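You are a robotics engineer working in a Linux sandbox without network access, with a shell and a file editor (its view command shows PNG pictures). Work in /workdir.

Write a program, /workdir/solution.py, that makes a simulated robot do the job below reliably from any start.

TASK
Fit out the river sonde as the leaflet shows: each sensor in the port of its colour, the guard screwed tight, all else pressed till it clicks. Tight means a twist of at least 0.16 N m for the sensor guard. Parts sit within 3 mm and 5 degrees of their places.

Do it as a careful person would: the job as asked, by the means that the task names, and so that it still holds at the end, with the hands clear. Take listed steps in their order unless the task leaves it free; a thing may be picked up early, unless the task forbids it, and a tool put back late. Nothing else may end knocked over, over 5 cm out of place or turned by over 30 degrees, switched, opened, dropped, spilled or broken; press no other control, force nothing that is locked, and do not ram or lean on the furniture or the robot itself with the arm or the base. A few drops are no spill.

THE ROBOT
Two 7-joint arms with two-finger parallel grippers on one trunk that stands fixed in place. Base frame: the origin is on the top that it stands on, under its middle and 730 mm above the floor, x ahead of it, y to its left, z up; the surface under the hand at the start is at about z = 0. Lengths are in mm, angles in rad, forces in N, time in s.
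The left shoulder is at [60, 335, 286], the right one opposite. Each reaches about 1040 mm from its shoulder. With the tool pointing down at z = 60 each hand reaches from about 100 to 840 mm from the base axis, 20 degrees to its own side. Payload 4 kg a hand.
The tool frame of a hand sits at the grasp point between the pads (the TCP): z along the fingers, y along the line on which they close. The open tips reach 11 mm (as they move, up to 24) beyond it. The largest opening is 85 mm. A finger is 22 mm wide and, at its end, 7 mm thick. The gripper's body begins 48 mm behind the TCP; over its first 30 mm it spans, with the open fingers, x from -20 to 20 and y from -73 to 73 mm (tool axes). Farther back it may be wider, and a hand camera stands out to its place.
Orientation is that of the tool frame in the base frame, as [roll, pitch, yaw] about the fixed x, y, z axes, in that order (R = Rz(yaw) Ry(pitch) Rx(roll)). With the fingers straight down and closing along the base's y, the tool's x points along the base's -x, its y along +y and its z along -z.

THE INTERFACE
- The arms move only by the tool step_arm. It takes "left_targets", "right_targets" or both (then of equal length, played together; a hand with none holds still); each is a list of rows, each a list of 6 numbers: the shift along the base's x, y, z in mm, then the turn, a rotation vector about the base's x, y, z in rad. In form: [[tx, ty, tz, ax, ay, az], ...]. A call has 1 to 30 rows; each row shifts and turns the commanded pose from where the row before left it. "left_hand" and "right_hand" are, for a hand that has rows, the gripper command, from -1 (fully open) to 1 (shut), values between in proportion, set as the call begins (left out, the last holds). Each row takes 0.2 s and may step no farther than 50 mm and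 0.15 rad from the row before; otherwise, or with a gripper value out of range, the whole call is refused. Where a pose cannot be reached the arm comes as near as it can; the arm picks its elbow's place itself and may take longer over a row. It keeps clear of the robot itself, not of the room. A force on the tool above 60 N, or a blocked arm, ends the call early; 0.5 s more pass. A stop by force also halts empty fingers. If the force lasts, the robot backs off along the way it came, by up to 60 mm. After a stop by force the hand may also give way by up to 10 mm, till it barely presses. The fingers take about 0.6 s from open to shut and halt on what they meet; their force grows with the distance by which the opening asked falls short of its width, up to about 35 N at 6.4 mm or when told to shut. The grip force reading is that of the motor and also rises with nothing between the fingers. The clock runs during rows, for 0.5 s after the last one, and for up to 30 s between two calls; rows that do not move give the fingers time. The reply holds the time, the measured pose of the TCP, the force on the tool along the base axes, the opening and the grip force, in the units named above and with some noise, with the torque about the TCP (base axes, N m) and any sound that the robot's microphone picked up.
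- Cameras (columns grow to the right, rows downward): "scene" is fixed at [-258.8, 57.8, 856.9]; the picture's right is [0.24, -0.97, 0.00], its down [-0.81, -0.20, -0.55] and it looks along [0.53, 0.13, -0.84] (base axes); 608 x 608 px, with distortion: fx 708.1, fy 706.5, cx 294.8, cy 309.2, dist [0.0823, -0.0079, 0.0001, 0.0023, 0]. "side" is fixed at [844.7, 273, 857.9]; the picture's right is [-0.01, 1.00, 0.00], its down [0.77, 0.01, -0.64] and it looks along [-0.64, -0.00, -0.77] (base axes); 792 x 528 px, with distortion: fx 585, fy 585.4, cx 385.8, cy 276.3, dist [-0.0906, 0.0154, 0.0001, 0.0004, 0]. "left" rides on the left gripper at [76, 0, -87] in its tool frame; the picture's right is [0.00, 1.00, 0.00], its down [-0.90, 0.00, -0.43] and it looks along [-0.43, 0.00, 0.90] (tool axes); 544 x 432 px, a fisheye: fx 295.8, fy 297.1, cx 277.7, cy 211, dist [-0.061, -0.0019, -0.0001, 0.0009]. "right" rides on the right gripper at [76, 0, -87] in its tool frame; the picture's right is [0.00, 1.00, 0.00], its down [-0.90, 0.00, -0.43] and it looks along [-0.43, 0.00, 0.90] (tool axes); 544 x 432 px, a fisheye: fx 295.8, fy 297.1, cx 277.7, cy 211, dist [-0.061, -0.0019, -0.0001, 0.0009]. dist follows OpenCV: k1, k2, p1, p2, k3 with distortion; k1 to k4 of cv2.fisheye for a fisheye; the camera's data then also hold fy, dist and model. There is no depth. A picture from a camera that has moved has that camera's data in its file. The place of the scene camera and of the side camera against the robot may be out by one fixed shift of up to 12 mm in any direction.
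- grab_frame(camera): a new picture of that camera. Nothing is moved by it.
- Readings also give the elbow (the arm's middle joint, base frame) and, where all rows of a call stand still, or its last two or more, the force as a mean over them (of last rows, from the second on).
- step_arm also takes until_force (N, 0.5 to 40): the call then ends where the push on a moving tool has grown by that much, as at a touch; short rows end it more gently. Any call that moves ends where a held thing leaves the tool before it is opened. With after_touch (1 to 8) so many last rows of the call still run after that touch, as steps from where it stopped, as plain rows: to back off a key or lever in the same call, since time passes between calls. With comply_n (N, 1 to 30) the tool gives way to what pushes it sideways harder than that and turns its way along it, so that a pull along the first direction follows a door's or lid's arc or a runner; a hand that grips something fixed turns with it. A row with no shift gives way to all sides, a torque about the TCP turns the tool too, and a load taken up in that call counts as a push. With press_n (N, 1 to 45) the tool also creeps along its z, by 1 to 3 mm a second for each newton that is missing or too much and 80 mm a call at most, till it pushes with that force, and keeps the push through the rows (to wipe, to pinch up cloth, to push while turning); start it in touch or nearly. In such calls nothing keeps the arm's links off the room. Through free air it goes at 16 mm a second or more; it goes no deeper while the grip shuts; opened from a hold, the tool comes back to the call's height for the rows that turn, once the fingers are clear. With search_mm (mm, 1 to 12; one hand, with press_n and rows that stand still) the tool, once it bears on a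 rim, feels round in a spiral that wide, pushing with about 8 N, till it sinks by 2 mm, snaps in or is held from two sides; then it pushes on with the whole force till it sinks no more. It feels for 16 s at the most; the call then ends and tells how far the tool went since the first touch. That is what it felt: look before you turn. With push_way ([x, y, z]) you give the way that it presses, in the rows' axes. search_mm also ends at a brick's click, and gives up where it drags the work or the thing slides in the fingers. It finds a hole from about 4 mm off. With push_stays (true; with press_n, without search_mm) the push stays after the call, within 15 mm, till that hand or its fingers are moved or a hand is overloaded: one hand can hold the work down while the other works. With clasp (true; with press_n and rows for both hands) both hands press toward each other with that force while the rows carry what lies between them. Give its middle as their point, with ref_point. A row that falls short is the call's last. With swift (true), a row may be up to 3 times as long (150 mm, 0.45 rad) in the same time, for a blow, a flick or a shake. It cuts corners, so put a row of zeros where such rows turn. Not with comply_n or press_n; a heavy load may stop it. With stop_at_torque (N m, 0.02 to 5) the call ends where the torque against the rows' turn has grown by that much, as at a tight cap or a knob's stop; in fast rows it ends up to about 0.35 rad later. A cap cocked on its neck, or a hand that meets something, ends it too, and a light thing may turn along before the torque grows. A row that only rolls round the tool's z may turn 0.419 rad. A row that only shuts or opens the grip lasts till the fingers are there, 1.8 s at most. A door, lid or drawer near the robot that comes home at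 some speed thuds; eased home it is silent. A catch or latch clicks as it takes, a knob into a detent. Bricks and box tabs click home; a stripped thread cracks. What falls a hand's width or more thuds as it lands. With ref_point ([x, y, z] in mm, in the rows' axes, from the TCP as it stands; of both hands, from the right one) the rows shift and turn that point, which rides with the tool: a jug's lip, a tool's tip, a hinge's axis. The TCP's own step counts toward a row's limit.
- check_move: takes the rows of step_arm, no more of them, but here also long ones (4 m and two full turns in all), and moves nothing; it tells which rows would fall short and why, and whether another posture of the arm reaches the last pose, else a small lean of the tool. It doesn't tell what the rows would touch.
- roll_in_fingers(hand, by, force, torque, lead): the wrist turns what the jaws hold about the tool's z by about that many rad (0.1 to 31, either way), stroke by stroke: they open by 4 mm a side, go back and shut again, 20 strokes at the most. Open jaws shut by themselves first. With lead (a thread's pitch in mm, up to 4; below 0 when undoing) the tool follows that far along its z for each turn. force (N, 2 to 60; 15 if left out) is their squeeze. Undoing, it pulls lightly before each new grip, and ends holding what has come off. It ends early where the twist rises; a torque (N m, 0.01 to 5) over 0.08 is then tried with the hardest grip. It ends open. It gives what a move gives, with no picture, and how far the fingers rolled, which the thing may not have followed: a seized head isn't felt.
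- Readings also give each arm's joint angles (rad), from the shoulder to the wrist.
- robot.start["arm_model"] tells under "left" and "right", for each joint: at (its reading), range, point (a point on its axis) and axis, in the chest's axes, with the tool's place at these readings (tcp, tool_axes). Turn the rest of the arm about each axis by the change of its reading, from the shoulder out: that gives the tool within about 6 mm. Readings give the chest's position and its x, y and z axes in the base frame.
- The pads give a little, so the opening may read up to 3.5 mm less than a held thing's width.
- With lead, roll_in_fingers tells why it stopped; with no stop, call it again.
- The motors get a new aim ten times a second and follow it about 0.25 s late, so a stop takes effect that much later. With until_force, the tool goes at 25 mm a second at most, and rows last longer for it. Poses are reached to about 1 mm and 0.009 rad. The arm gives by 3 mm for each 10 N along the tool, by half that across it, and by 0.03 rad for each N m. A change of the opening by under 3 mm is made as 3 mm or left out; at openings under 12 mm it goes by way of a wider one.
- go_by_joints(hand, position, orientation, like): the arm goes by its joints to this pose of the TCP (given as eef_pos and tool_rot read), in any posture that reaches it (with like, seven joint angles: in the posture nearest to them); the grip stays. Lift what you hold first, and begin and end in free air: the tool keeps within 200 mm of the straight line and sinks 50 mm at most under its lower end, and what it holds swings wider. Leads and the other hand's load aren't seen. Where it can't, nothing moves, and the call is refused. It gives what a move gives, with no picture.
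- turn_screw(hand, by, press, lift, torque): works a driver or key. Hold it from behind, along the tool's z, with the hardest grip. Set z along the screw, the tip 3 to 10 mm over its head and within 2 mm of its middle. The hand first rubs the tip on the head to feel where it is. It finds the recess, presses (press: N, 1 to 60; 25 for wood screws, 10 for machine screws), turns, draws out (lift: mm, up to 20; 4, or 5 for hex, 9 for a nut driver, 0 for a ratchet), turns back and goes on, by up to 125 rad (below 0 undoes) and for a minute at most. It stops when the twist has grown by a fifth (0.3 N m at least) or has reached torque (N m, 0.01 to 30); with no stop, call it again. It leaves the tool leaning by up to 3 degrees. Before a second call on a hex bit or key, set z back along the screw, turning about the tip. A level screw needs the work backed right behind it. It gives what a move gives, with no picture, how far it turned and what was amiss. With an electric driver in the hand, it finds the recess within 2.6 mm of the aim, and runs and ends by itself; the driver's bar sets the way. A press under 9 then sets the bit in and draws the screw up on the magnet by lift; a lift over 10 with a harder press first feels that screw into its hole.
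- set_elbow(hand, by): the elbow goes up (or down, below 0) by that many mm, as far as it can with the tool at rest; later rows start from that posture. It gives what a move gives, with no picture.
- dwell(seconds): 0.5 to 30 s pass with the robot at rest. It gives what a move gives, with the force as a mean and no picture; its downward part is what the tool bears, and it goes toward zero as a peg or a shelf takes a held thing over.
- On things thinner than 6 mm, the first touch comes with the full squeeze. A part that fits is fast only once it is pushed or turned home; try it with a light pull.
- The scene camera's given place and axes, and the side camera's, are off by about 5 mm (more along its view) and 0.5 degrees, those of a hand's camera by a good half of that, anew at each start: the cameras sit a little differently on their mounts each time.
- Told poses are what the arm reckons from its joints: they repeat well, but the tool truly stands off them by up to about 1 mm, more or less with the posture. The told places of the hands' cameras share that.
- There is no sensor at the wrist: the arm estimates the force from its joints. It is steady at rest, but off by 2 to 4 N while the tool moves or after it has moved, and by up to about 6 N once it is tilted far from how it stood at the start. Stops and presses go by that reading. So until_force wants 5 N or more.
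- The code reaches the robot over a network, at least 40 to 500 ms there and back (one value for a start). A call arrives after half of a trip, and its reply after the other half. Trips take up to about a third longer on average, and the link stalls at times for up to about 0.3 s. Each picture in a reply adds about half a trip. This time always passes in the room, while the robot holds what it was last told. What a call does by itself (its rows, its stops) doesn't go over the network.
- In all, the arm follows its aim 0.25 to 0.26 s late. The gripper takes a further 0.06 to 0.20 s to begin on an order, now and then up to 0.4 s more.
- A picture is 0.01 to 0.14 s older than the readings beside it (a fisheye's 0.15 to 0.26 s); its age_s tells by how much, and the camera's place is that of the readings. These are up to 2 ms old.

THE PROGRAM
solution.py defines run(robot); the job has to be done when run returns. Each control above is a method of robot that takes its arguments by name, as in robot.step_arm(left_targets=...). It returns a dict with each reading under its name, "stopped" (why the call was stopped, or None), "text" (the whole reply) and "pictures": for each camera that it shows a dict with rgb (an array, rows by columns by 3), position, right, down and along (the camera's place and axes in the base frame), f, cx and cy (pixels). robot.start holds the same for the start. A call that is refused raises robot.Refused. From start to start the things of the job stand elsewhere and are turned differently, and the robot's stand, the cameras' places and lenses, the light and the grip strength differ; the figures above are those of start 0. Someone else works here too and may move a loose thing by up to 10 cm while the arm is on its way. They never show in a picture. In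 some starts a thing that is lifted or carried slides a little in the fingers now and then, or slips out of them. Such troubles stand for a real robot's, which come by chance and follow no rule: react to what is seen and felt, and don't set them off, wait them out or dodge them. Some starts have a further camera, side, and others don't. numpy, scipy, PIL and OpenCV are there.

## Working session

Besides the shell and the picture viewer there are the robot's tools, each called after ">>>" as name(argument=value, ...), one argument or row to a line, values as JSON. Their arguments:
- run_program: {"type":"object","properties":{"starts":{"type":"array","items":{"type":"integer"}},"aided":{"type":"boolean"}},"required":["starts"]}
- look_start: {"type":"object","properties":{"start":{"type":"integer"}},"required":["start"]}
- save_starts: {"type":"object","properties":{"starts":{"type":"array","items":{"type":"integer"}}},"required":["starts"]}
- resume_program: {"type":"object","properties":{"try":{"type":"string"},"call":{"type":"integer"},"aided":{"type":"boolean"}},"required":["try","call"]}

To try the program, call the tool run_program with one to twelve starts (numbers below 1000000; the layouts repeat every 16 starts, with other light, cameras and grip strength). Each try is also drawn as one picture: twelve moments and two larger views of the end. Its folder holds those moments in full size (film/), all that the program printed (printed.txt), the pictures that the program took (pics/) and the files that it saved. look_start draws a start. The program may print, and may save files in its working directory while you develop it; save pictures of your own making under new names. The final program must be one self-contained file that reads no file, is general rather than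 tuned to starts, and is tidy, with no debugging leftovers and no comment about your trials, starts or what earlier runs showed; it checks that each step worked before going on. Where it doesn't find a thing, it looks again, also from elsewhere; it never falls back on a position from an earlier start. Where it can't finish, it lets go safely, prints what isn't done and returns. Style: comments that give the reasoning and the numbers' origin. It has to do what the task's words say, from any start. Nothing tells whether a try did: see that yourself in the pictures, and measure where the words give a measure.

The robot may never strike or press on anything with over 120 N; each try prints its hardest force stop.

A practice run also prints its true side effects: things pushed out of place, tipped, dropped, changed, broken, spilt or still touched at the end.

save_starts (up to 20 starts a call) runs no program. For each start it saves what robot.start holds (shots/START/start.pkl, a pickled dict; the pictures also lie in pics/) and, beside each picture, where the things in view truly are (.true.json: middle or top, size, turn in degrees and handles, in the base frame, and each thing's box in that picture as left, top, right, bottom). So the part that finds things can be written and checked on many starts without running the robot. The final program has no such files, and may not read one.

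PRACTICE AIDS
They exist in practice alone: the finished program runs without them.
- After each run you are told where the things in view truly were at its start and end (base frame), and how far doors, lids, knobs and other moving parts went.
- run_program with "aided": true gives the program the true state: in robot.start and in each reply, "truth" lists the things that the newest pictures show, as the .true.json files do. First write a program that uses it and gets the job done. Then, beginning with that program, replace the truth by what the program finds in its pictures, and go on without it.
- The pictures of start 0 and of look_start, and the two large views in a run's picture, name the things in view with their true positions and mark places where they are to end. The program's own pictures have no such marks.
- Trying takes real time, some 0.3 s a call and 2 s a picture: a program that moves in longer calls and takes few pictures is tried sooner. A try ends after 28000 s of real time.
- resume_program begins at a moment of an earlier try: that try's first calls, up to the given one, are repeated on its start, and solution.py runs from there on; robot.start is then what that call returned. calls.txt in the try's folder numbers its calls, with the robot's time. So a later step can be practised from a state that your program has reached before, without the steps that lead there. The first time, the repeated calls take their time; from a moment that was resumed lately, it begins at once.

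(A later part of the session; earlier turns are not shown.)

View /workdir/dev/o.png

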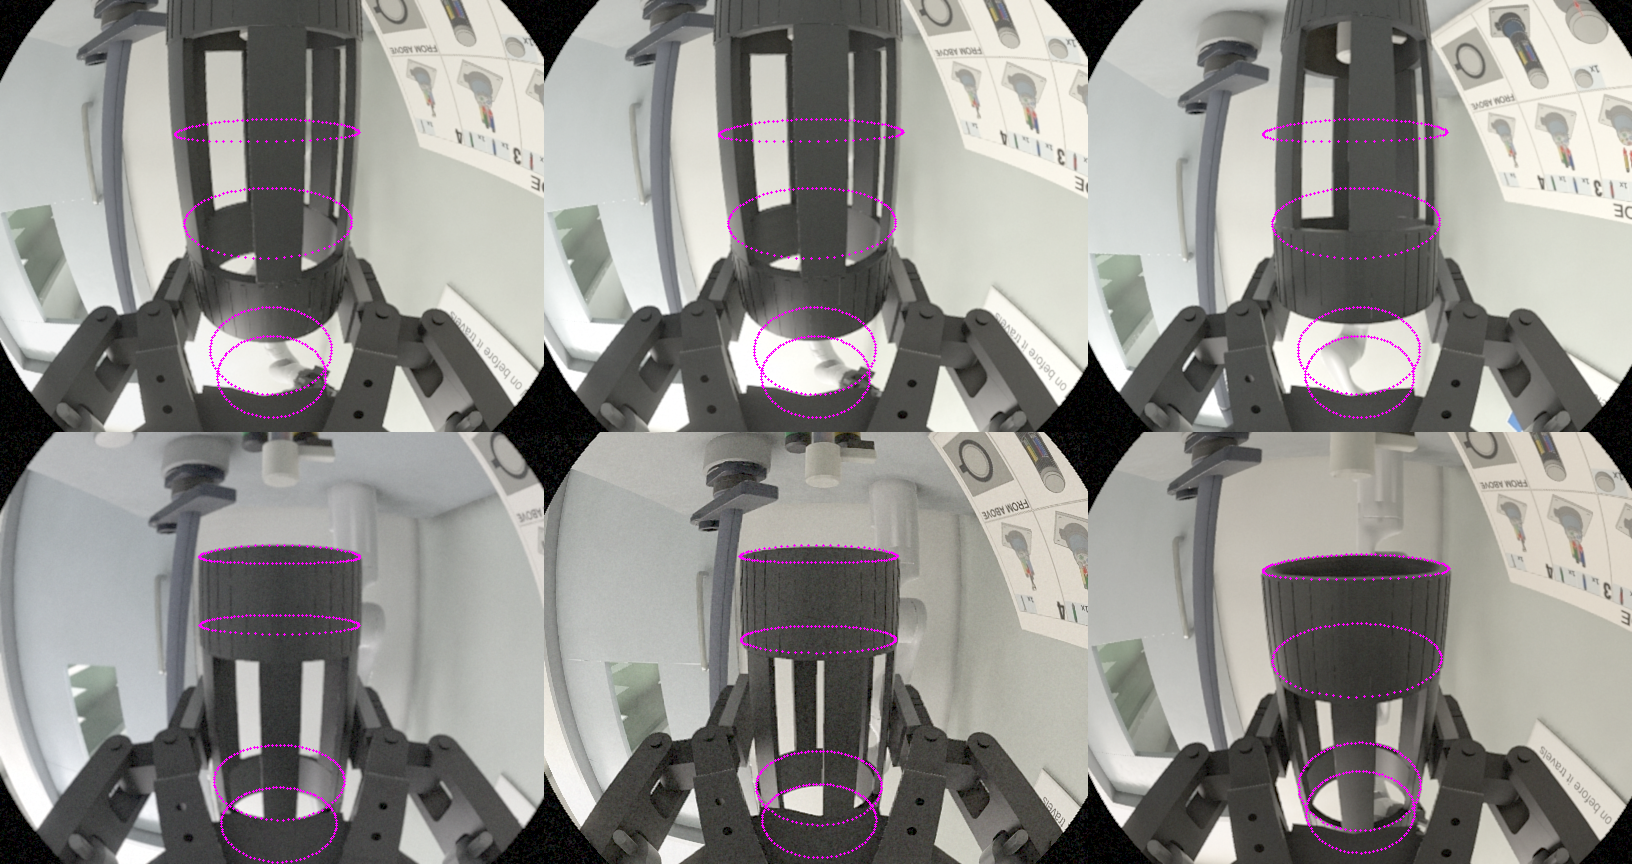

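```bash
cd /workdir && wc -l src/*.py && cat src/00_head.py src/10_geo.py
```

```text
    18 src/00_head.py
   132 src/10_geo.py
   218 src/20_view.py
   313 src/30_find.py
   428 src/40_arm.py
   972 src/50_job.py
  2081 total
"""Fits out the river sonde as its leaflet shows.

The order is the leaflet's: the yellow, red, blue and green sensors into the ports of
their colours; the wiper into the middle, its brush between red and yellow; the guard,
long band down, screwed tight; the sinker pressed onto the guard.

The hand cameras find the bench's things, and each arm measures the ports for itself,
which also tells how its camera sits on its mount. Each part is then looked at again
just before it is gripped, measured in the fingers, lowered into its place by touch and
pushed till its click is heard. The guard is turned till the twist is well over the one
asked, and is then seen to sit on the sonde's shoulder.

A part that has been moved, or has slipped out of the fingers, is sought anew. If it
can't go on from where it lies, it is drawn out, set aside, turned over or passed to
the other hand.

Lengths are in mm, angles in rad and forces in N, all in the robot's base frame.
"""

import itertools
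from collections import namedtuple

import cv2
import numpy as np
from scipy.ndimage import gaussian_filter1d
from scipy.optimize import least_squares
from scipy.spatial.distance import cdist
from scipy.spatial.transform import Rotation

# --------------------------------------------------------------------------
# Sizes in mm, measured on the parts with the hand cameras and by touch. The
# bench top is z = 0.
# --------------------------------------------------------------------------
COLOURS = ("yellow", "red", "blue", "green")   # leaflet, steps 2 and 3
FACE_Z = 83.0             # the sonde's face, which carries the ports
PORT_R = 15.56            # from the sonde's axis to a coloured port: they form a 22 mm square
RING_R, RING_Z = 7.0, 84.0   # outer radius and top of a port's coloured ring
PORT_DEPTH = 10.0         # a pin's tip sinks this far when it is home
PLATE_Z, PLATE_HALF = 8.0, (48.5, 58.0)   # the plate under the sonde
CLAMP_R, CLAMP_Z, LUG_REACH = 38.0, 40.0, 52.0
HOLDER_Z, HOLDER_HALF = 37.0, (98.0, 22.0)
HOLDER_FLOOR = 7.0        # bottom of the holder's holes
HOLDER_PITCH = 40.0
SENSOR_LEN, SENSOR_R = 80.0, 6.0
SLEEVE = (28.8, 74.9)     # the coloured sleeve, from the pin's tip; the black cap follows
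WIPER_LEN, HUB_R, SHAFT_R = 102.0, 7.0, 4.0
BRUSH_LOW, BRUSH_TOP, BRUSH_REACH, BRUSH_WIDTH = 87.0, 91.0, 21.0, 6.0    # the arm that carries its brush
WIPER_SLOPE = 0.039       # rad: lying, it rests on its hub and on its thinner pin
WIPER_SAG = 0.023         # rad: the brush's weight tips the wiper that way as far as its hole allows
GUARD_LEN, GUARD_R, RIB_R = 122.0, 29.0, 29.5   # the ribs on its bands make its outline
TOP_BAND = 24.0           # the guard's shorter closed end; the threaded one is 30 long
GUARD_REST_Z = 74.0       # its foot when it lies on the start of the thread
GUARD_HOME_Z = 68.0       # and on the sonde's shoulder, three turns later
THREAD_PITCH = 2.0
SINKER_R, SINKER_H, SPIGOT_H = 29.0, 25.0, 7.5
SINKER_FACE_R, SPIGOT_FACE_R = 25.0, 23.0     # its flat faces, within their chamfers
LEAFLET_W, LEAFLET_H, LEAFLET_LEAN, LEAFLET_DEPTH = 420.0, 265.0, 0.5, 193.0

# The trunk: a foot, a plate on it and a pole that leans back; (end, end, radius).
TRUNK = (((0, 0, 0), (0, 0, 60), 50), ((-75, 0, 100), (45, 0, 100), 38),
         ((0, 0, 105), (-225, 0, 1000), 28))

UP = np.array([0.0, 0.0, 1.0])
DEG = np.pi / 180


class Trouble(Exception):
    """A step went wrong in a way that a fresh look and another try may mend."""


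class Unseen(Trouble):
    """The part was not found anywhere on the bench."""


class NoWay(Trouble):
    """An arm has no safe route to any of the poses offered."""


class NoGrip(Trouble):
    """Neither hand has room to take the part where it is."""


def unit(v):
    v = np.asarray(v, float)
    return v / np.maximum(np.linalg.norm(v, axis=-1, keepdims=True), 1e-9)


def wrap(angle):
    return (angle + np.pi) % (2 * np.pi) - np.pi


def level(angle):
    """The level unit vector(s) at this bearing."""
    return np.stack([np.cos(angle), np.sin(angle), 0 * np.asarray(angle, float)], -1)


def bearing(v):
    return np.arctan2(v[1], v[0])


def at_height(p, z):
    return np.array([p[0], p[1], z], float)


def spin(vectors):
    """Rotation matrices of rotation vectors, in any batch shape."""
    v = np.asarray(vectors, float)
    return Rotation.from_rotvec(v.reshape(-1, 3)).as_matrix().reshape(v.shape + (3,))


def turn_between(a, b):
    """The rotation vector(s), in base axes, from orientation a to b."""
    m = b @ np.swapaxes(a, -1, -2)
    return Rotation.from_matrix(m.reshape(-1, 3, 3)).as_rotvec().reshape(m.shape[:-1])


def angle_between(a, b):
    return np.linalg.norm(turn_between(a, b))


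def tool_axes(heading, lean=0.0):
    """Fingers down and closing level; the camera looks toward `heading`, and
    the fingers lean that way by `lean` (at 90 degrees the camera is beneath)."""
    return spin(UP * heading) @ spin([0, -lean, 0]) @ np.diag([-1.0, 1.0, -1.0])


def heading_and_lean(R):
    heading = bearing(R[:, 1]) - np.pi / 2
    return heading, np.arcsin(R[:, 2] @ level(heading))


def in_hand(tool, pose):
    """A pose (place, axes) as seen in the tool's axes."""
    return tool[1].T @ (pose[0] - tool[0]), tool[1].T @ pose[1]


def in_room(tool, hold):
    return tool[0] + tool[1] @ hold[0], tool[1] @ hold[1]


def across(axis):
    """Two unit vectors square to the axis and to each other."""
    a = unit(np.cross(axis, UP if abs(axis[2]) < 0.9 else [1.0, 0, 0]))
    return a, np.cross(axis, a)


def to_segment(points, a, b):
    a, d = np.asarray(a, float), np.subtract(b, a, dtype=float)
    t = np.clip((points - a) @ d / max(d @ d, 1e-9), 0, 1)
    return np.linalg.norm(points - a - t[..., None] * d, axis=-1)
```

```bash
cd /workdir && cat src/50_job.py | head -420
```

```text
# --------------------------------------------------------------------------
# Parts and grips. A hold is a part's pose in the tool's axes.
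# --------------------------------------------------------------------------
# length, radius; where along it the pads take it and how far beyond the TCP that point then is;
# the openings before the grip and after letting go; the lift that frees it; the height
# of its base when put on, and on the way there, over all that is on the sonde by then.
Part = namedtuple("Part", "length radius grip_at pads wide release lift seat above")
PIN_SEAT = FACE_Z - PORT_DEPTH
GUARD_TOP_Z = GUARD_HOME_Z + GUARD_LEN
PARTS = {colour: Part(SENSOR_LEN, SENSOR_R, 68, 13, 32, 24, 120, PIN_SEAT, 180) for colour in COLOURS}
PARTS["wiper"] = Part(WIPER_LEN, HUB_R, 96, 13, 36, 30, 120, PIN_SEAT, 180)
PARTS["guard"] = Part(GUARD_LEN, GUARD_R, 61, 4, 85, 85, 150, GUARD_REST_Z, 205)
PARTS["sinker"] = Part(SINKER_H, SINKER_R, 16, 14.5, 85, 80, 110, GUARD_TOP_Z - SPIGOT_H, 230)
# How little it is liked, the hold, the width between the pads and the opening before it.
Grip = namedtuple("Grip", "dislike hold width wide")
HOVER = 80.0      # the look before a grip is taken this far over it, clear of the tallest neighbour
FINGERTIPS = 24.0  # beyond the TCP when shut
TIPS_HALF = np.array([11.0, 7.0, 0.0])     # of the face that they then form together
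# To be turned over, the sinker is held by its middle, this far beyond the TCP. The tool can then
# lean through a right angle, between these limits, with fingers and camera clear of the bench.
TUMBLE_AT, TUMBLE_LEANS = 16.0, np.linspace(-50, 40, 7) * DEG
# A hole takes a pin that is up to 1.4 mm off. After a miss the aim goes round in steps of
# 1.6 mm, first toward and from the camera, which is the way that it judges worst.
TAPS = 1.6 * np.array([(0, 0), (0, 0), (1, 0), (-1, 0), (0, 1), (0, -1), (2, 0), (-2, 0),
                       (1, 1), (-1, -1), (1, -1), (-1, 1), (3, 0), (-3, 0)])
ROUNDS = 16       # of seeking, taking and putting on, for one part
SWEEPS = 3        # of the whole bench, before a part counts as lost
WORK_RADIUS = 490.0  # the parts are laid out within 390 mm of the sonde, and may be moved by 100
EXACT = 1e-3      # the spread of what a fit is not to change


def label(name):
    return name + " sensor" if name in COLOURS else name


def tips_at(opening):
    """The fingertips draw back as they open."""
    return np.interp(opening, [30, 58, 85], [FINGERTIPS, 19.5, 11])


def finger_points(opening):
    """Points on the fingers, which are 22 mm wide and 7 thick, and on the links that spread out behind them."""
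    profile = list(itertools.product((0, 7), (0, 8, 16, 24, 38))) + [(19, 45), (31, 52)]
    return np.array([(x, side * (opening / 2 + y), tips_at(opening) - z) for x in np.linspace(-11, 11, 5)
                     for side in (1, -1) for y, z in profile])


def tool_for(pose, hold):
    R = pose[1] @ hold[1].T
    return pose[0] - R @ hold[0], R


def raised(pose, mm):
    return pose[0] + mm * UP, pose[1]


def backed(pose, mm):
    return pose[0] - mm * pose[1][:, 2], pose[1]


def camera_on(target, distance, heading, lean):
    """The tool pose that shows a point in the clear middle of the picture, 12 degrees off the fingers."""
    R = tool_axes(heading, lean)
    return target - R @ (CAMERA + distance * np.array([-np.sin(12 * DEG), 0, np.cos(12 * DEG)])), R


def usual_grips(name, shifts=(0, -6, 6)):
    """The ways to take a part as it is laid out. The tool may lean, which widens the arm's reach,
    and may stand off a sensor's middle, which keeps the fingers off its neighbours on the sonde."""
    part = PARTS[name]
    if name == "guard":
        # It lies when taken and stands when put on. With the camera toward the foot and
        # the fingers leaning that way too, the hand then stays over all loose things.
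        ways = [(lean, 0, shift) for lean in (75, 60, 87) for shift in shifts]
    else:
        offsets = (0, 4, -4, 7, -7) if name in COLOURS else (0,)
        ways = [(lean, x, 0) for lean in (0, 15, -15, 30, -30) for x in offsets]
    for lean, x, shift in ways:
        # The brush points at the camera but for half a side of the sixteen-sided hub:
        # pads that take it by two corners let it roll.
        axes = tool_axes(np.pi * 17 / 16 if name == "wiper" else 0.0, lean * DEG).T
        hold = np.array([x, 0, part.pads]) - (part.grip_at + shift) * axes[:, 2], axes
        yield Grip(abs(abs(lean) - ways[0][0]) / 50 + abs(x) / 40 + abs(shift) / 20, hold, 2 * part.radius, part.wide)


def lying_grips(name, pose, places):
    """Across a rod that lies, with the fingertips 1.5 mm over the bench, or up to 10 mm past its middle if it
    is propped up. They may lean along it, which keeps the hand off its neighbours, as long as the pads still reach
    below its middle over half of their width. With the camera toward its top, the wrist ends near its stop
    when the rod is raised."""
    width, rest = 2 * (SHAFT_R if name == "wiper" else SENSOR_R), at_rest(name, ORIGIN, level(0.0))
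    for (k, along), lean, heading in itertools.product(enumerate(places), (0, 10, -10, -20), (0, 180)):
        R = tool_axes(heading * DEG, lean * DEG)
        least, most = along_part(rest, along)[2] - 1.5, min(along_part(pose, along)[2] - 3, 10)
        for depth, dislike in [(most, 0), (least, 0.3)] if most > least + 1 else [(least, 0)]:
            tcp = np.array([along, 0, -depth]) - R @ [11 * np.sign(lean), 0, FINGERTIPS]
            hold = in_hand((tcp, R), (ORIGIN, pointing(level(0.0))))
            yield Grip(dislike + k / 5 + abs(lean) / 12 + heading / 200, hold, width, width + 12)


def tumbling_grips():
    """Round the middle of a sinker that is upside down."""
    for lean in (0, 20, -20, -40):
        axes = tool_axes(0.0, lean * DEG).T
        hold = end_for_end((TUMBLE_AT * UP - SINKER_H / 2 * axes[:, 2], axes), SINKER_H)
        yield Grip(abs(lean) / 50, hold, 2 * SINKER_R, 85)


def onward_grips(name, pose):
    """The grips from which a part can go on to the sonde. A sinker that is upside down has to be turned
    over first, and a rod that lies goes to the other hand, for which its upper part has to stay free."""
    if name == "guard" or upright(pose):
        return usual_grips(name)
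    if name == "sinker":
        return tumbling_grips()
    return lying_grips(name, pose, (56, 46, 64) if name == "wiper" else (24, 30, 18))


def moving_grips(name, pose):
    """These and others, which only serve to move it."""
    if upright(pose) or name == "sinker":
        return onward_grips(name, pose)
    if name == "guard":
        grips = [grip._replace(wide=wide) for grip in usual_grips(name, (0, -20, 20, -46, 46)) for wide in (85, 68)]
        return grips + [grip._replace(hold=end_for_end(grip.hold, GUARD_LEN)) for grip in grips]
    places = (46, 56, 38, 66, 30, 22, 14) if name == "wiper" else (40, 47, 33, 54, 26, 61, 68, 18, 75)
    return lying_grips(name, pose, places)


def squared(hold):
    """The pads centre a round part between them and lay it along them, whatever was seen."""
    base, axes = hold
    axis = unit(axes[:, 2] * [1, 0, 1])
    return base * [1, 0, 1], spin(np.cross(axes[:, 2], axis)) @ axes


def at_rest(name, middle, axis, support=0.0):
    """The pose of a part that rests on a level support, as near to this middle and axis as can be."""
    part = PARTS[name]
    if name == "sinker":
        axis, z = np.sign(axis[2]) * UP, SINKER_H / 2
    else:
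        slope = WIPER_SLOPE * (name == "wiper")
        axis, z = unit(level(bearing(axis)) + slope * UP), part.radius - slope * (BRUSH_LOW - WIPER_LEN / 2)
    return at_height(middle, support + z) - part.length / 2 * axis, pointing(axis)


def settled(name, pose):
    """A fit is good to about 3 mm and 3 degrees. A part that is nearly
    upright, or nearly at rest on something level, is taken to be just that."""
    half = PARTS[name].length / 2
    middle, axis = along_part(pose, half), pose[1][:, 2]
    for support in (0.0, PLATE_Z, HOLDER_Z):
        rest = at_rest(name, middle, axis, support)
        if abs(along_part(rest, half)[2] - middle[2]) < 4.5 and rest[1][:, 2] @ axis > np.cos(5 * DEG):
            return rest
    axis = UP if axis[2] > np.cos(5 * DEG) else axis
    return middle - half * axis, pointing(axis)


def fit_fallen(views, name, rough, holes):
    """The share that fits and the exact pose of a fallen part, from close views of its rough pose."""
    length = PARTS[name].length
    pose = search_fallen(views, name, length, along_part(rough, length / 2), 25, [rough] + holes)[1]
    middle = along_part(pose, length / 2)
    guesses = [pose] + [hole for hole in holes if np.linalg.norm(along_part(hole, length / 2) - middle) < 15]
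    if name == "sinker":
        guesses.append(at_rest(name, middle, UP))
        guesses += [end_for_end(guess, length) for guess in guesses]
    elif name == "wiper":      # standing, it shows its brush more than its shaft
        area = Area(views, along_part(pose, length)[:2], 18, 32, cell=1)
        guesses = [search_wiper(area, guess[0][2])[1] if upright(guess) else guess for guess in guesses]
    share, pose, _ = max((fit_part(name, views, guess, along_part(guess, length / 2), guess[1],
                                   [3, 3, 3, 5 * DEG, 5 * DEG, EXACT], (12, 6, 3, 2) if name == "guard" else (4, 3, 2))
                          for guess in guesses), key=lambda f: f[0])
    if name in COLOURS:
        pose = cap_on_top(views, pose)
    return share, settled(name, right_way_round(views, pose) if name == "guard" else pose)


def tumbling(middle, heading, z, leans):
    """The tool's poses as it leans round the sinker's middle at this height."""
    return [(at_height(middle, z) - TUMBLE_AT * R[:, 2], R) for R in (tool_axes(heading, lean) for lean in leans)]


# --------------------------------------------------------------------------
# The job.
# --------------------------------------------------------------------------
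class Job:
    def __init__(self, robot):
        self.room, readings = Room(), dict(robot.start)
        self.arms = right, left = [Arm(robot, side, self.room, readings) for side in ("right", "left")]
        right.other, left.other = left, right
        self.arm = right          # the one at work; the other is parked meanwhile
        self.giver = None         # unless it holds a part out to it
        self.cramped = None       # the arm that last had no room to turn the sinker over
        self.random = np.random.default_rng(0)
        self.views = []           # from the last look round
        self.sonde = None
        self.holder, self.slots = None, []
        self.loose = {}           # the poses of the loose parts, as far as they are known
        self.last_seen = {}       # the places at which to look for them first
        self.astray = set()       # the parts that have been in a hand, and so may now lie anyhow
        self.in_vain = []         # places at which the part next in turn could not be got
        self.misses = []          # tool poses at which the last tries at a grip failed
        self.grip = None          # on the part in the hand, with the hold as it was at first
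        self.hold = None          # as it is now
        self.source = None        # the pose in which that part was found
        self.placed, self.done = [], []

    # ---- Looking round ----------------------------------------------------

    def use(self, arm):
        if arm.other is not self.giver:
            arm.other.park()
        self.arm = arm

    def look_at(self, arm, target, distance, leans=(0, 15, -15), unlike=()):
        """A picture of a point, with nothing in the way and from a side other than those of the given views."""
        self.use(arm)
        headings = np.arange(0, 360, 20) * DEG
        tools = [camera_on(target, distance, heading, lean * DEG) for lean in leans for heading in headings]
        spots, eyes = target + np.vstack([ORIGIN, ring(22, 4)]), np.array([p + R @ CAMERA for p, R in tools])
        rays = spots + unit(eyes[:, None] - spots) * np.arange(25, distance, 12)[:, None, None, None]
        hidden = (self.room.distance(rays) < 2).any(0).mean(1)
        extra = [0.2 * (k // len(headings)) + sum(max(R[:, 1] @ view.tool[1][:, 1] + 0.3, 0) for view in unlike)
                 for k, (_, R) in enumerate(tools)]
        arm.go_to_best([[tool] for tool in tools], extra + 4 * hidden, opening=85, hand=OPEN_HAND)
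        return arm.look()

    def views_of(self, target, distance=380, count=2, leans=(0, 15, -15)):
        """More pictures of a point, by the arm on its side or else by the other."""
        views = []
        for arm in sorted(self.arms, key=lambda arm: np.linalg.norm(arm.chain.shoulder - target)
                          - 150 * (arm is self.arm)):
            try:
                while len(views) < count:
                    views.append(self.masked(self.look_at(arm, target, distance, leans, unlike=views)))
            except Trouble:
                pass
        return views

    def masked(self, view):
        """The view with the trunk and the leaflet's drawings struck off it."""
        for a, b, radius in TRUNK:
            for centre in np.linspace(a, b, int(np.linalg.norm(np.subtract(b, a)) / radius) + 2):
                view.hide_ball(centre, radius + 8)
        if self.room.leaflet is not None:
            foot, inward = self.room.leaflet
            slope = np.linspace(-4, LEAFLET_H + 5, 8)[:, None] * (UP + LEAFLET_LEAN * inward)
            strips = np.linspace(-1, 1, 11)[:, None] * (LEAFLET_W / 2 + 6) * np.cross(UP, inward)
            for a, b in zip(strips, strips[1:]):
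                view.hide(foot + np.vstack([slope + a, slope + b]))
        return view

    def first_look(self):
        """Finds what is fixed or tall, the sonde and the leaflet, from well over both."""
        for arm in self.arms:
            arm.move(at_height(arm.aim[0], max(arm.aim[0][2], LEAFLET_H + 85)), opening=85)
        # The cameras face each other across the space that both arms can reach.
        lookouts = [camera_on(np.array([260, y, 0.0]), 450, heading * DEG, -10 * DEG)
                    for y, heading in ((-175, 90), (265, -90))]
        waiting = dict(zip(self.arms, lookouts))
        for arm in self.arms * 2:
            if arm in waiting and arm.by_joints(arm.chain.posture(*waiting[arm])):
                del waiting[arm]
        views = [self.masked(arm.look()) for arm in self.arms]
        for x, y in ((300, 0), (350, 200), (350, -200), (450, 0), (None, None)):
            score, sonde = search_sonde(Area(views))
            if score > 0.3:
                score, leaflet = search_leaflet(Area(views, cell=4), sonde[1])
                if score > 0.45:
                    break
            if x is None:
                raise Trouble("the sonde and its leaflet were not found")
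            views += self.views_of(np.array([x, y, 0.0]), 480)
        self.room.leaflet, self.room.bench = leaflet, (sonde[0], level(sonde[1]))
        self.note_sonde(sonde)
        return views

    def note_sonde(self, sonde):
        self.sonde = middle, angle = sonde
        self.room.things.update(
            sonde=Body(middle, angle, 0, GUARD_R, FACE_Z), plate=Body(middle, angle, PLATE_HALF, 0, PLATE_Z),
            clamp=Body(middle, angle, 0, CLAMP_R, CLAMP_Z),
            lug=Body(middle - LUG_REACH / 2 * level(angle + np.pi / 2), angle, (9, LUG_REACH / 2), 0, CLAMP_Z))

    def measure_sonde(self, arm):
        """Each arm measures the ports for itself, while none is covered yet."""
        views = []
        for _ in range(3):
            for distance, leans in ((280, (0, -15)), (175, (0, 15)), (175, (0, 15)), (175, (25, 10))):
                views.append(self.look_at(arm, self.sonde[0], distance, leans, unlike=views[-3:]))
            arm.mount = np.zeros(6)
            score, sonde = search_sonde(Area(views[-4:], self.sonde[0][:2], 20, 25, cell=1))
            if score > 0.25 and calibrate(arm, views[-4:], sonde) > 0.7:
                self.note_sonde(arm.sonde)
                return views
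        raise Trouble("the ports could not be measured")

    def note(self, name, pose):
        part, axis = PARTS[name], pose[1][:, 2]
        base, top = pose[0], along_part(pose, part.length)
        if name == "wiper" and upright(pose):
            top = top + (BRUSH_REACH - HUB_R) * pose[1][:, 0]
        height = max(base[2], top[2]) + part.radius * np.hypot(axis[0], axis[1])
        # Rounded ends, set in a little, cover square ones well enough.
        half = max(np.linalg.norm((top - base)[:2]) / 2 - 0.6 * part.radius * np.hypot(axis[0], axis[1]), 0)
        self.room.things[name] = Body((base + top) / 2, bearing(top - base), (half, 0), part.radius, height)
        if name not in self.placed:
            self.loose[name], self.last_seen[name] = pose, at_height(base + top, 0) / 2

    def take_stock(self, views):
        """Notes the parts that these views show as they were laid out. It takes
        a better match to move a thing that is known than to find one that isn't."""
        self.views = [self.masked(view) for view in views]
        area = Area(self.views, self.sonde[0][:2], WORK_RADIUS)
        away = np.linalg.norm((area.points - self.sonde[0])[..., :2], axis=-1)
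        area.free &= (away > CLAMP_R) & (away < WORK_RADIUS)
        score, holder = search_holder(area, [name not in self.astray for name in self.slots] or [True] * 5)
        print("stock holder", round(score, 2), holder[0].round())
        missing = not self.slots or any(name not in self.loose and name not in self.astray for name in self.slots)
        if score > (0.4 if missing else 0.6):
            self.holder, self.slots = holder, self.slots or sort_sensors(area, holder) + ["wiper"]
            self.room.things["holder"] = Body(*holder, HOLDER_HALF, 0, HOLDER_Z)
            for k, name in enumerate(self.slots):
                if name not in self.astray:
                    self.note(name, (slot(holder, k), spin(UP * (holder[1] + np.pi / 2))))
        for name, search in (("guard", search_guard), ("sinker", search_sinker)):
            if name not in self.astray:
                score, pose = search(area)
                print("stock", name, round(score, 2), pose[0].round())
                if score > (0.6 if name in self.loose else 0.36):
                    self.note(name, right_way_round(views, pose) if name == "guard" else pose)

    def seek(self, name):
        """Looks for a part where it was last seen, then over the whole bench. Whatever
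        has twice been taken for it in vain is left out of every other search."""
        middle, views = at_height(self.sonde[0], 0), []
        places = [self.last_seen[name]] if name in self.last_seen else []
        places += [middle + [x, y, 0] for x, y in ((0, 0), (0, -260), (0, 260), (160, 60), (-130, 0))]
        decoys = [a for a, b in itertools.combinations(self.in_vain, 2)
                  if np.linalg.norm(a - b) < 20 and len(self.in_vain) % 2 == 0]
        for place in places:
            new = self.views_of(place, count=3 if name in self.astray else 2)
            for view, decoy in itertools.product(new, decoys):
                view.hide_ball(decoy, 40)
            views += new
            if new:
                self.take_stock(views)
                if name in self.astray:
                    self.find_fallen(name, new, place)
            if name in self.loose or name in self.placed:
                return
        self.in_vain.clear()
        raise Unseen("the %s is nowhere to be seen" % label(name))

    def find_fallen(self, name, views, place):
        """Takes a close look at up to three things round this place that may be the part."""
        part, seat = PARTS[name], self.seat(self.arm, name, 0.0)
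        holes = [seat]
        if part.radius <= HUB_R:
            holes += [self.seat(self.arm, colour, 0.0) for colour in COLOURS]
            holes += [(slot(self.holder, k), np.eye(3)) for k in range(5)]
        for _ in range(3):
            score, pose = search_fallen(views, name, part.length, place, 220, holes)
            middle = along_part(pose, part.length / 2)
            print("far", name, round(score, 2), middle.round())
            if score < 0.25:      # about the best that the bare bench gives
                return
            close = self.views_of(middle, 210, 3, (25, 10))
            if len(close) > 1:
                share, pose = fit_fallen(close, name, pose, holes)
                print("near", name, round(share, 2), along_part(pose, part.length / 2).round(1), pose[1][:, 2].round(2))
                if share > self.least_share(name):
                    if name != "wiper" and upright(pose) and np.linalg.norm(pose[0] - seat[0]) < 4.5:
                        self.placed.append(name)      # it has dropped into its place
                    return self.note(name, pose)
            for view in views:
                view.hide_ball(middle, 35)

    def least_share(self, name):
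        """Of an outline that has to lie on edges. A true fit has over 0.7 and a false one up to 0.5, but a
        fallen wiper is faint, and a hand that holds a part out hides some of it while it vouches for its place."""
        return 0.42 if self.giver else 0.48 if name == "wiper" and name in self.astray else 0.6

    def sight(self, name, view):
        """A part's exact pose, if it is still about where it was last seen."""
        pose, part = self.loose[name], PARTS[name]
        middle = along_part(pose, part.length / 2)
        area = Area([view], middle[:2], 18, part.length if name == "guard" else 32, cell=2 if name == "guard" else 1)
        if name == "wiper" and upright(pose):
            guesses = [search_wiper(area, pose[0][2])[1], pose]
        elif name == "guard" and name not in self.astray:
            # From one side only, its shadow and its windows blur where it ends.
            pose = search_guard(area)[1]
            guesses = [at_rest(name, along_part(pose, GUARD_LEN / 2 + shift), spin(UP * turn * DEG) @ pose[1][:, 2])
                       for shift in (0, 9, -9, 18, -18) for turn in (0, 4, -4)]
        elif name in COLOURS and upright(pose) or name not in self.astray:
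            # A round part keeps the turn that it was given, as the plan goes by that.
            found = search_sensor(area, name, pose[0][2]) if name in COLOURS else search_sinker(area)
            guesses = [(found[1][0], pose[1]), pose]
        else:
            # What lies may have rolled on a little.
            guesses = [(pose[0] + roll * pose[1][:, 1], pose[1]) for roll in (0, 7, -7, 14, -14, 21, -21)]
        reaches = (14, 8, 4, 2) if name == "guard" else (6, 3, 2)
        share, pose = max((self.refit(name, view, guess, 6, reaches) for guess in guesses), key=lambda f: f[0])
        print("sight", name, 1, round(share, 2), pose[0].round(1))
        if share < self.least_share(name):
            raise Trouble("the %s is not where it was" % label(name))
        if name == "guard" and not upright(pose):
            pose = right_way_round([view], pose)
        self.note(name, pose)
        return pose

    @staticmethod
    def refit(name, view, pose, spread, reaches):
        """One view tells a part's place and turn, given its height and slope."""
```

```bash
cd /workdir && sed -n 420,972p src/50_job.py | head -290
```

```text
        """One view tells a part's place and turn, given its height and slope."""
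        return fit_part(name, [view], pose, along_part(pose, PARTS[name].grip_at), np.eye(3),
                        [spread, spread, EXACT, EXACT, EXACT, 0.12], reaches)[:2]

    # ---- Taking a part ----------------------------------------------------

    def squeeze_cost(self, tools, openings, name, slack=0.0):
        """What it counts against tool poses that their fingers come near other things."""
        fingers = np.vstack([finger_points(opening) for opening in openings])
        points = np.array([p + fingers @ R.T for p, R in tools])
        gap = self.room.distance(points, ignore=(name, "bench")).min(-1) + slack
        return np.where((gap > 1.2) & (points[..., 2].min(-1) > 0), np.clip(5 - gap, 0, None) / 4, np.inf)

    def seat(self, arm, name, angle):
        return at_height(port(arm.sonde, name), PARTS[name].seat), spin(UP * (arm.sonde[1] + angle))

    def ways_on(self, arm, name, hold):
        """Turns of the part on the sonde, the tool's poses for each, and what speaks against them."""
        part = PARTS[name]
        angles = [0.0] if name == "wiper" else np.arange(0, 360, 15) * DEG
        tools = [tool_for(self.seat(arm, name, angle), hold) for angle in angles]
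        options = [[raised(tool, part.above - part.seat), tool, backed(tool, 70)] for tool in tools]
        return angles, options, self.squeeze_cost(tools, [part.release], name)

    def lies(self, name):
        return name != "sinker" and not upright(self.loose.get(name, self.source))

    def rating(self, name):
        """A rod that has fallen may lie in a tight spot, where the hand has no room to spare."""
        return dict(ignore=(name,), hand=SHUT_HAND if name != "guard" and self.lies(name) else HAND)

    def rated(self, arm, name, ways):
        """Those of the ways that the arm can go, each with its whole cost put in front. A way ends
        with the tool's poses and an extra cost."""
        ways = [way for way in ways if np.isfinite(way[-1])]
        costs = arm.rate([way[-2] for way in ways], **self.rating(name))[0] if ways else []
        return [(cost + way[-1], *way) for cost, way in zip(costs, ways) if np.isfinite(cost)]

    def overlap(self, name, pose):
        """How far a part in this pose seems to reach into other things."""
        spine = np.linspace(pose[0], along_part(pose, PARTS[name].length), 12)[1:]
        return max(PARTS[name].radius - self.room.distance(spine, (name, "bench")).min(), 0)

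    def slack(self, name, pose):
        """The room is known to a few mm only: a rod that seems to lie in a wall shows that this is farther off."""
        return min(self.overlap(name, pose), 4) if PARTS[name].radius <= HUB_R and not upright(pose) else 0

    def takings(self, arm, name, poses, onward):
        """The ways for an arm to take the part in any of these poses, if need be so that it
        can go onward: (cost, index of the pose, grip, the tool's poses, extra cost)."""
        if onward and arm is self.cramped and not upright(poses[0]):
            return []
        slack, ways = self.slack(name, poses[0]), []
        for grip in (onward_grips if onward else moving_grips)(name, poses[0]):
            tools = [tool_for(pose, grip.hold) for pose in poses]
            slopes = np.abs([R[2, 1] for _, R in tools])
            extra = (grip.dislike + np.where(slopes < 0.3, 2 * slopes, np.inf)
                     + self.squeeze_cost(tools, (grip.wide, grip.width), name, slack)
                     + self.squeeze_cost([raised(tool, HOVER) for tool in tools], [85], name)
                     + [2 * sum(np.linalg.norm(p - q) < 10 and abs(R[:, 1] @ S[:, 1]) > 0.9 for q, S in self.misses)
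                        for p, R in tools])
            if onward and (name == "guard" or upright(poses[0])) and np.isfinite(extra).any():
                _, options, against = self.ways_on(arm, name, grip.hold)
                extra += (arm.rate(options, ignore=(name,))[0] + against).min()
            ways += [(k, grip, [raised(tool, HOVER), tool, raised(tool, PARTS[name].lift)], extra[k])
                     for k, tool in enumerate(tools)]
        return self.rated(arm, name, ways)

    def ease(self, name, poses, onward):
        """For each pose, the cost of the best way to take the part there; 10 if there is none."""
        costs = np.full(len(poses), 10.0)
        for arm in self.arms:
            for cost, k, *_ in self.takings(arm, name, poses, onward):
                costs[k] = min(costs[k], cost)
        return costs

    def go_by_best_arm(self, name, plans, opening):
        """Travels to the start of the best of each arm's ways, as `takings` lists them, and returns that way."""
        costs = {arm: min(way[0] for way in ways) + 0.4 * (arm is not self.arm) for arm, ways in plans.items() if ways}
        for arm in sorted(costs, key=costs.get):
            *_, options, extra = zip(*plans[arm])
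            try:
                self.use(arm)
                best = arm.go_to_best(options, np.array(extra), opening, other_q=arm.other.q, **self.rating(name))
                return plans[arm][best]
            except Trouble:
                pass
        return None

    def approach(self, name):
        """Picks an arm and a grip and goes over the part. Returns the grip, the turn of a round
        part, and whether it can go onward from there or has to be set aside first."""
        pose, arms = self.loose[name], [self.giver.other] if self.giver else self.arms
        turns = spin(np.arange(0, 1 if name == "wiper" and upright(pose) else 360, 15)[:, None] * DEG * UP)
        poses = [(pose[0], pose[1] @ turn) for turn in turns]
        if self.lies(name) and name in self.astray and len(self.misses) > 2:
            raise NoGrip("the %s can't be got hold of" % label(name))
        for onward in (True,) if self.giver else (True, False):
            way = self.go_by_best_arm(name, {arm: self.takings(arm, name, poses, onward) for arm in arms}, 85)
            if way:
                return way[2], turns[way[1]], onward
        raise NoGrip("neither arm can take the %s" % label(name))

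    def pressings(self, name):
        """The tool poses in which the shut fingertips bear on a part that lies, each with its cost."""
        pose, axis = self.loose[name], self.loose[name][1][:, 2]
        # The guard is closed at its ends only, and the wiper has its brush at one.
        places = (14, 110) if name == "guard" else (20, 36, 52, 68)
        radius, slack = SHAFT_R if name == "wiper" else PARTS[name].radius, self.slack(name, pose)
        # To keep off a wall, the tips may lean, and the part's crest may pass 3 mm within their edge.
        spots = patch((0, 4, -4, 8, -8), (0, 4, -4))
        for along, heading, lean in itertools.product(places, range(0, 360, 30), (0, 18, -18, -36)):
            R = tool_axes(bearing(axis) + heading * DEG, lean * DEG)
            slope = R[:, 2] @ axis
            crest = along_part(pose, along) - radius * unit(R[:, 2] - slope * axis)
            # Tips that slope along the crest touch where it passes under their lower edge.
            way = -np.sign(slope) * (abs(slope) > 0.05) * (axis @ R) * [1, 1, 0]
            run = ((TIPS_HALF - spots * np.sign(way))[:, :2] / np.maximum(np.abs(way[:2]), 1e-6)).min(1, keepdims=True)
            tools = [(crest - R @ (spot + FINGERTIPS * UP), R) for spot in spots + run * way]
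            cost = self.squeeze_cost(tools, [0], name, slack) + np.abs(spots).sum(1) / 16 + abs(lean) / 25
            if np.isfinite(cost.min()):
                # Chance varies a second try.
                yield tools[cost.argmin()], cost.min() + self.random.uniform(0, 0.8)

    def drags(self, name):
        """Each arm's ways to draw a part that lies: (cost, the pose it ends in, the tool's poses,
        extra cost). It would roll if drawn sideways, so it goes along itself only."""
        pose, pressings, ways = self.loose[name], list(self.pressings(name)), []
        middle, axis = along_part(pose, PARTS[name].length / 2), pose[1][:, 2]
        for way in level(bearing(axis) + np.array([0, np.pi])) if pressings else []:
            shifts = list(itertools.takewhile(
                lambda shift: self.overlap(name, (pose[0] + shift, pose[1])) < self.overlap(name, pose) + 2,
                np.arange(20, 141, 20)[:, None] * way))
            ends = [at_rest(name, middle + shift, axis) for shift in shifts]
            for shift, end, ease in zip(shifts, ends, self.ease(name, ends, False) if ends else []):
                for (p, R), cost in pressings:
                    path = [(p + share * shift, R) for share in np.linspace(0, 1, 5)]
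                    cost += self.squeeze_cost(path, [0], name, self.slack(name, pose)).max()
                    ways.append((end, [raised(path[0], HOVER)] + path, cost + ease + np.linalg.norm(shift) / 200))
        return {arm: self.rated(arm, name, ways) for arm in self.arms}

    def drag(self, name):
        """Draws a part out of a tight spot; the pads hold better than the bench does."""
        self.misses.clear()
        way = self.lies(name) and self.go_by_best_arm(name, self.drags(name), 0)
        if not way:
            raise Trouble("the %s is out of reach" % label(name))
        arm, (_, end, (hover, start, *_, stop), _) = self.arm, way
        arm.settle(*hover)
        if not arm.reach(arm.aim[0] + start[0] + 6 * UP - arm.pose[0]) or not arm.creep(arm.aim[0] - 13 * UP, 6, 1):
            raise Trouble("the fingers missed the %s" % label(name))
        print("drag", name, arm.side, start[0].round(), stop[0].round(), start[1][:, 2].round(2), arm.pose[0])
        arm.move(arm.aim[0] + stop[0] - start[0], mm=4, press_n=8, push_way=[0, 0, -1])
        arm.move(*raised(arm.aim, HOVER), mm=10)
        self.note(name, end)

    def grasp(self, name):
        """Shuts a hand on a part; says whether it can go onward in that grip."""
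        for _ in range(4):
            grip, turn, onward = self.approach(name)
            arm, planned, views = self.arm, self.loose[name], [self.arm.look()]
            self.misses.append(raised(arm.pose, -HOVER))      # until the grip has worked
            pose = self.sight(name, views[0])
            # The plan leaves each joint at least 3 degrees.
            if angle_between(planned[1], pose[1]) < 3 * DEG and np.linalg.norm(pose[0] - planned[0]) < 15:
                break
            self.misses.pop()
        tool = tool_for((pose[0], pose[1] @ turn), grip.hold)
        # Someone may move it until the last moment, and a closer look is a better one, though the fingers hide more.
        arm.move(*raised(tool, 55 if name == "guard" else 38), opening=grip.wide)
        views.append(arm.look())
        share, pose = self.refit(name, views[1], pose, 2, (4, 3, 2))
        print("close", name, arm.side, round(share, 2), onward, round(grip.dislike, 2), grip.width)
        reversed_guard = name == "guard" and not upright(pose) and right_way_round(views, pose) is not pose
        if reversed_guard or share < (0.5 if name in self.astray else 0.75) * self.least_share(name):
            raise Trouble("the %s is not as it seemed" % label(name))
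        pose = pose[0], pose[1] @ turn
        tool = tool_for(pose, grip.hold)
        arm.settle(at_height(tool[0], arm.pose[0][2]), tool[1])
        if not arm.reach(arm.aim[0] + tool[0] - arm.pose[0]):
            raise Trouble("the fingers met something on their way to the %s" % label(name))
        arm.settle(*tool)
        hold = in_hand(arm.pose, pose)
        self.source, self.grip = pose, grip._replace(hold=squared(hold))
        arm.grip(0)
        if not self.holding():
            raise Trouble("the fingers missed the %s" % label(name))
        self.carry(name, self.grip.hold)
        self.astray.add(name)
        del self.loose[name], self.room.things[name], self.in_vain[:]
        return onward

    def lift(self, name):
        self.arm.move(self.arm.aim[0] + PARTS[name].lift * UP, mm=15)
        self.check_hold(name)
        self.misses.clear()

    def hand_over(self, name):
        """Holds a rod upright in mid-air, where the other hand takes it as it would from the holder."""
        giver, taker, kept = self.arm, self.arm.other, (self.grip, self.hold, self.source)
        side = np.sign(taker.chain.shoulder[1])
        tools = [tool_for((np.array([x, y, z]), spin(UP * angle * DEG)), self.hold)
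                 for x in (270, 350, 430) for y in (-90, 0, 90) for z in (210, 300) for angle in range(0, 360, 20)]
        # The giver should point at the taker, so that it stays out of its way; chance varies a second try.
        giver.go_to_best([[tool, backed(tool, 90)] for tool in tools],
                         [1 - side * R[1, 2] + p[2] / 200 for p, R in tools] + self.random.uniform(0, 0.6, len(tools)))
        self.check_hold(name)
        base, axes = in_room(giver.pose, self.hold)
        self.note(name, (base + taker.sonde[0] - giver.sonde[0], axes))
        self.giver = giver
        try:
            self.grasp(name)
        except Trouble:
            del self.loose[name], self.room.things[name]
            self.arm, (self.grip, self.hold, self.source) = giver, kept
            taker.grip(max(taker.opening, PARTS[name].wide))
            taker.move(*raised(taker.aim, 0 if taker.parked else HOVER))
            taker.park()
            raise
        finally:
            self.giver = None
        self.source = slot(self.holder, self.slots.index(name)), self.source[1]
        giver.grip(kept[0].wide)
        giver.hand = OPEN_HAND
        giver.move(*backed(giver.aim, 90))
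        giver.park()
        self.check_hold(name)

    def carry(self, name, hold):
        """Notes a hold, and the balls that cover the part in it."""
        part, self.hold = PARTS[name], hold
        inset = min(0.8 * part.radius, part.length / 2)
        along = np.linspace(inset, part.length - inset, int(part.length / part.radius) + 1)[:, None]
        self.arm.hand = np.vstack([HAND, np.c_[along_part(hold, along), np.full(len(along), part.radius + 4)]])

    def holding(self):
        """The pads give by up to 3.5 mm, and they reach 3 mm into the guard's windows."""
        return -7 < self.arm.opening - self.grip.width < 3

    def check_hold(self, name):
        if not self.holding():
            raise Trouble("the %s slipped out of the fingers" % label(name))

    def measure_hold(self, name, knocked):
        """Sees how the part now sits. One camera hardly tells a slide from a tilt, but
        left to itself a part only slides downward; a knock on its end tilts it too."""
        view = self.arm.look()
        self.check_hold(name)
        pose, (tcp, tool) = in_room(view.tool, self.grip.hold), view.tool
        axes = np.array([np.cross(tool[:, 1], pose[1][:, 2]), tool[:, 1], pose[1][:, 2]]).T
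        pads = tcp + PARTS[name].pads * tool[:, 2]
        pivot = pads + (pose[0] - pads) @ axes[:, 0] * axes[:, 0]
        if name == "guard":
            # It was lifted lying, so down was across it, and a pad may sit in a window.
            spread, reaches = [3, 1.5, 3, EXACT, 5 * DEG, EXACT], (16, 8, 4, 2)
        else:
            tilt, roll = (5 if knocked else 1) * DEG, 0.3 if name == "wiper" else EXACT
            spread, reaches = [0.3, 0.4, 3, EXACT, tilt, roll], (5, 3, 2)
        fits = []
        for slide in (0, -4, 4, -8, 8):
            slid = pose[0] + slide * axes[:, 2], pose[1]
            for turn in (0.0, brush_turn(view, slid)) if name == "wiper" else (0.0,):
                guess = slid[0], pose[1] @ spin(UP * turn)
                share, found, x = fit_part(name, [view], guess, pivot, axes, spread, reaches, held=True)
                # It most likely sits as it was taken: each mm or degree of change takes 1 % more of the outline.
                fits.append((share - 0.01 * (abs(slide + x[2]) + abs(turn + x[5]) / DEG), found))
        share, found = max(fits, key=lambda f: f[0])
        print("hold", name, round(share, 2), ((found[0] - pose[0]) @ axes).round(1), (turn_between(pose[1], found[1]) @ axes / DEG).round(1))
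        if share > 0.25:
            hold = in_hand(view.tool, found)
            self.carry(name, hold if name == "guard" else squared(hold))
        elif name == "guard":
            raise Trouble("the guard has shifted in the fingers")

    # ---- Setting it down --------------------------------------------------

    def set_down(self, name, poses, against=0.0, then=lambda tool: []):
        """Lowers the held part into the handiest of these poses, from which the tool can go on as `then` says."""
        arm, lift, tools = self.arm, PARTS[name].lift, [tool_for(pose, self.hold) for pose in poses]
        k = arm.go_to_best([[raised(tool, lift), tool] + then(tool) for tool in tools], against)
        arm.settle(*raised(tools[k], lift))
        arm.reach(arm.aim[0] + tools[k][0] - arm.pose[0])
        self.note(name, poses[k])
        return poses[k]

    def let_go(self, opening):
        self.arm.grip(opening)
        self.hold, self.arm.hand = None, OPEN_HAND

    def leave(self, opening):
```

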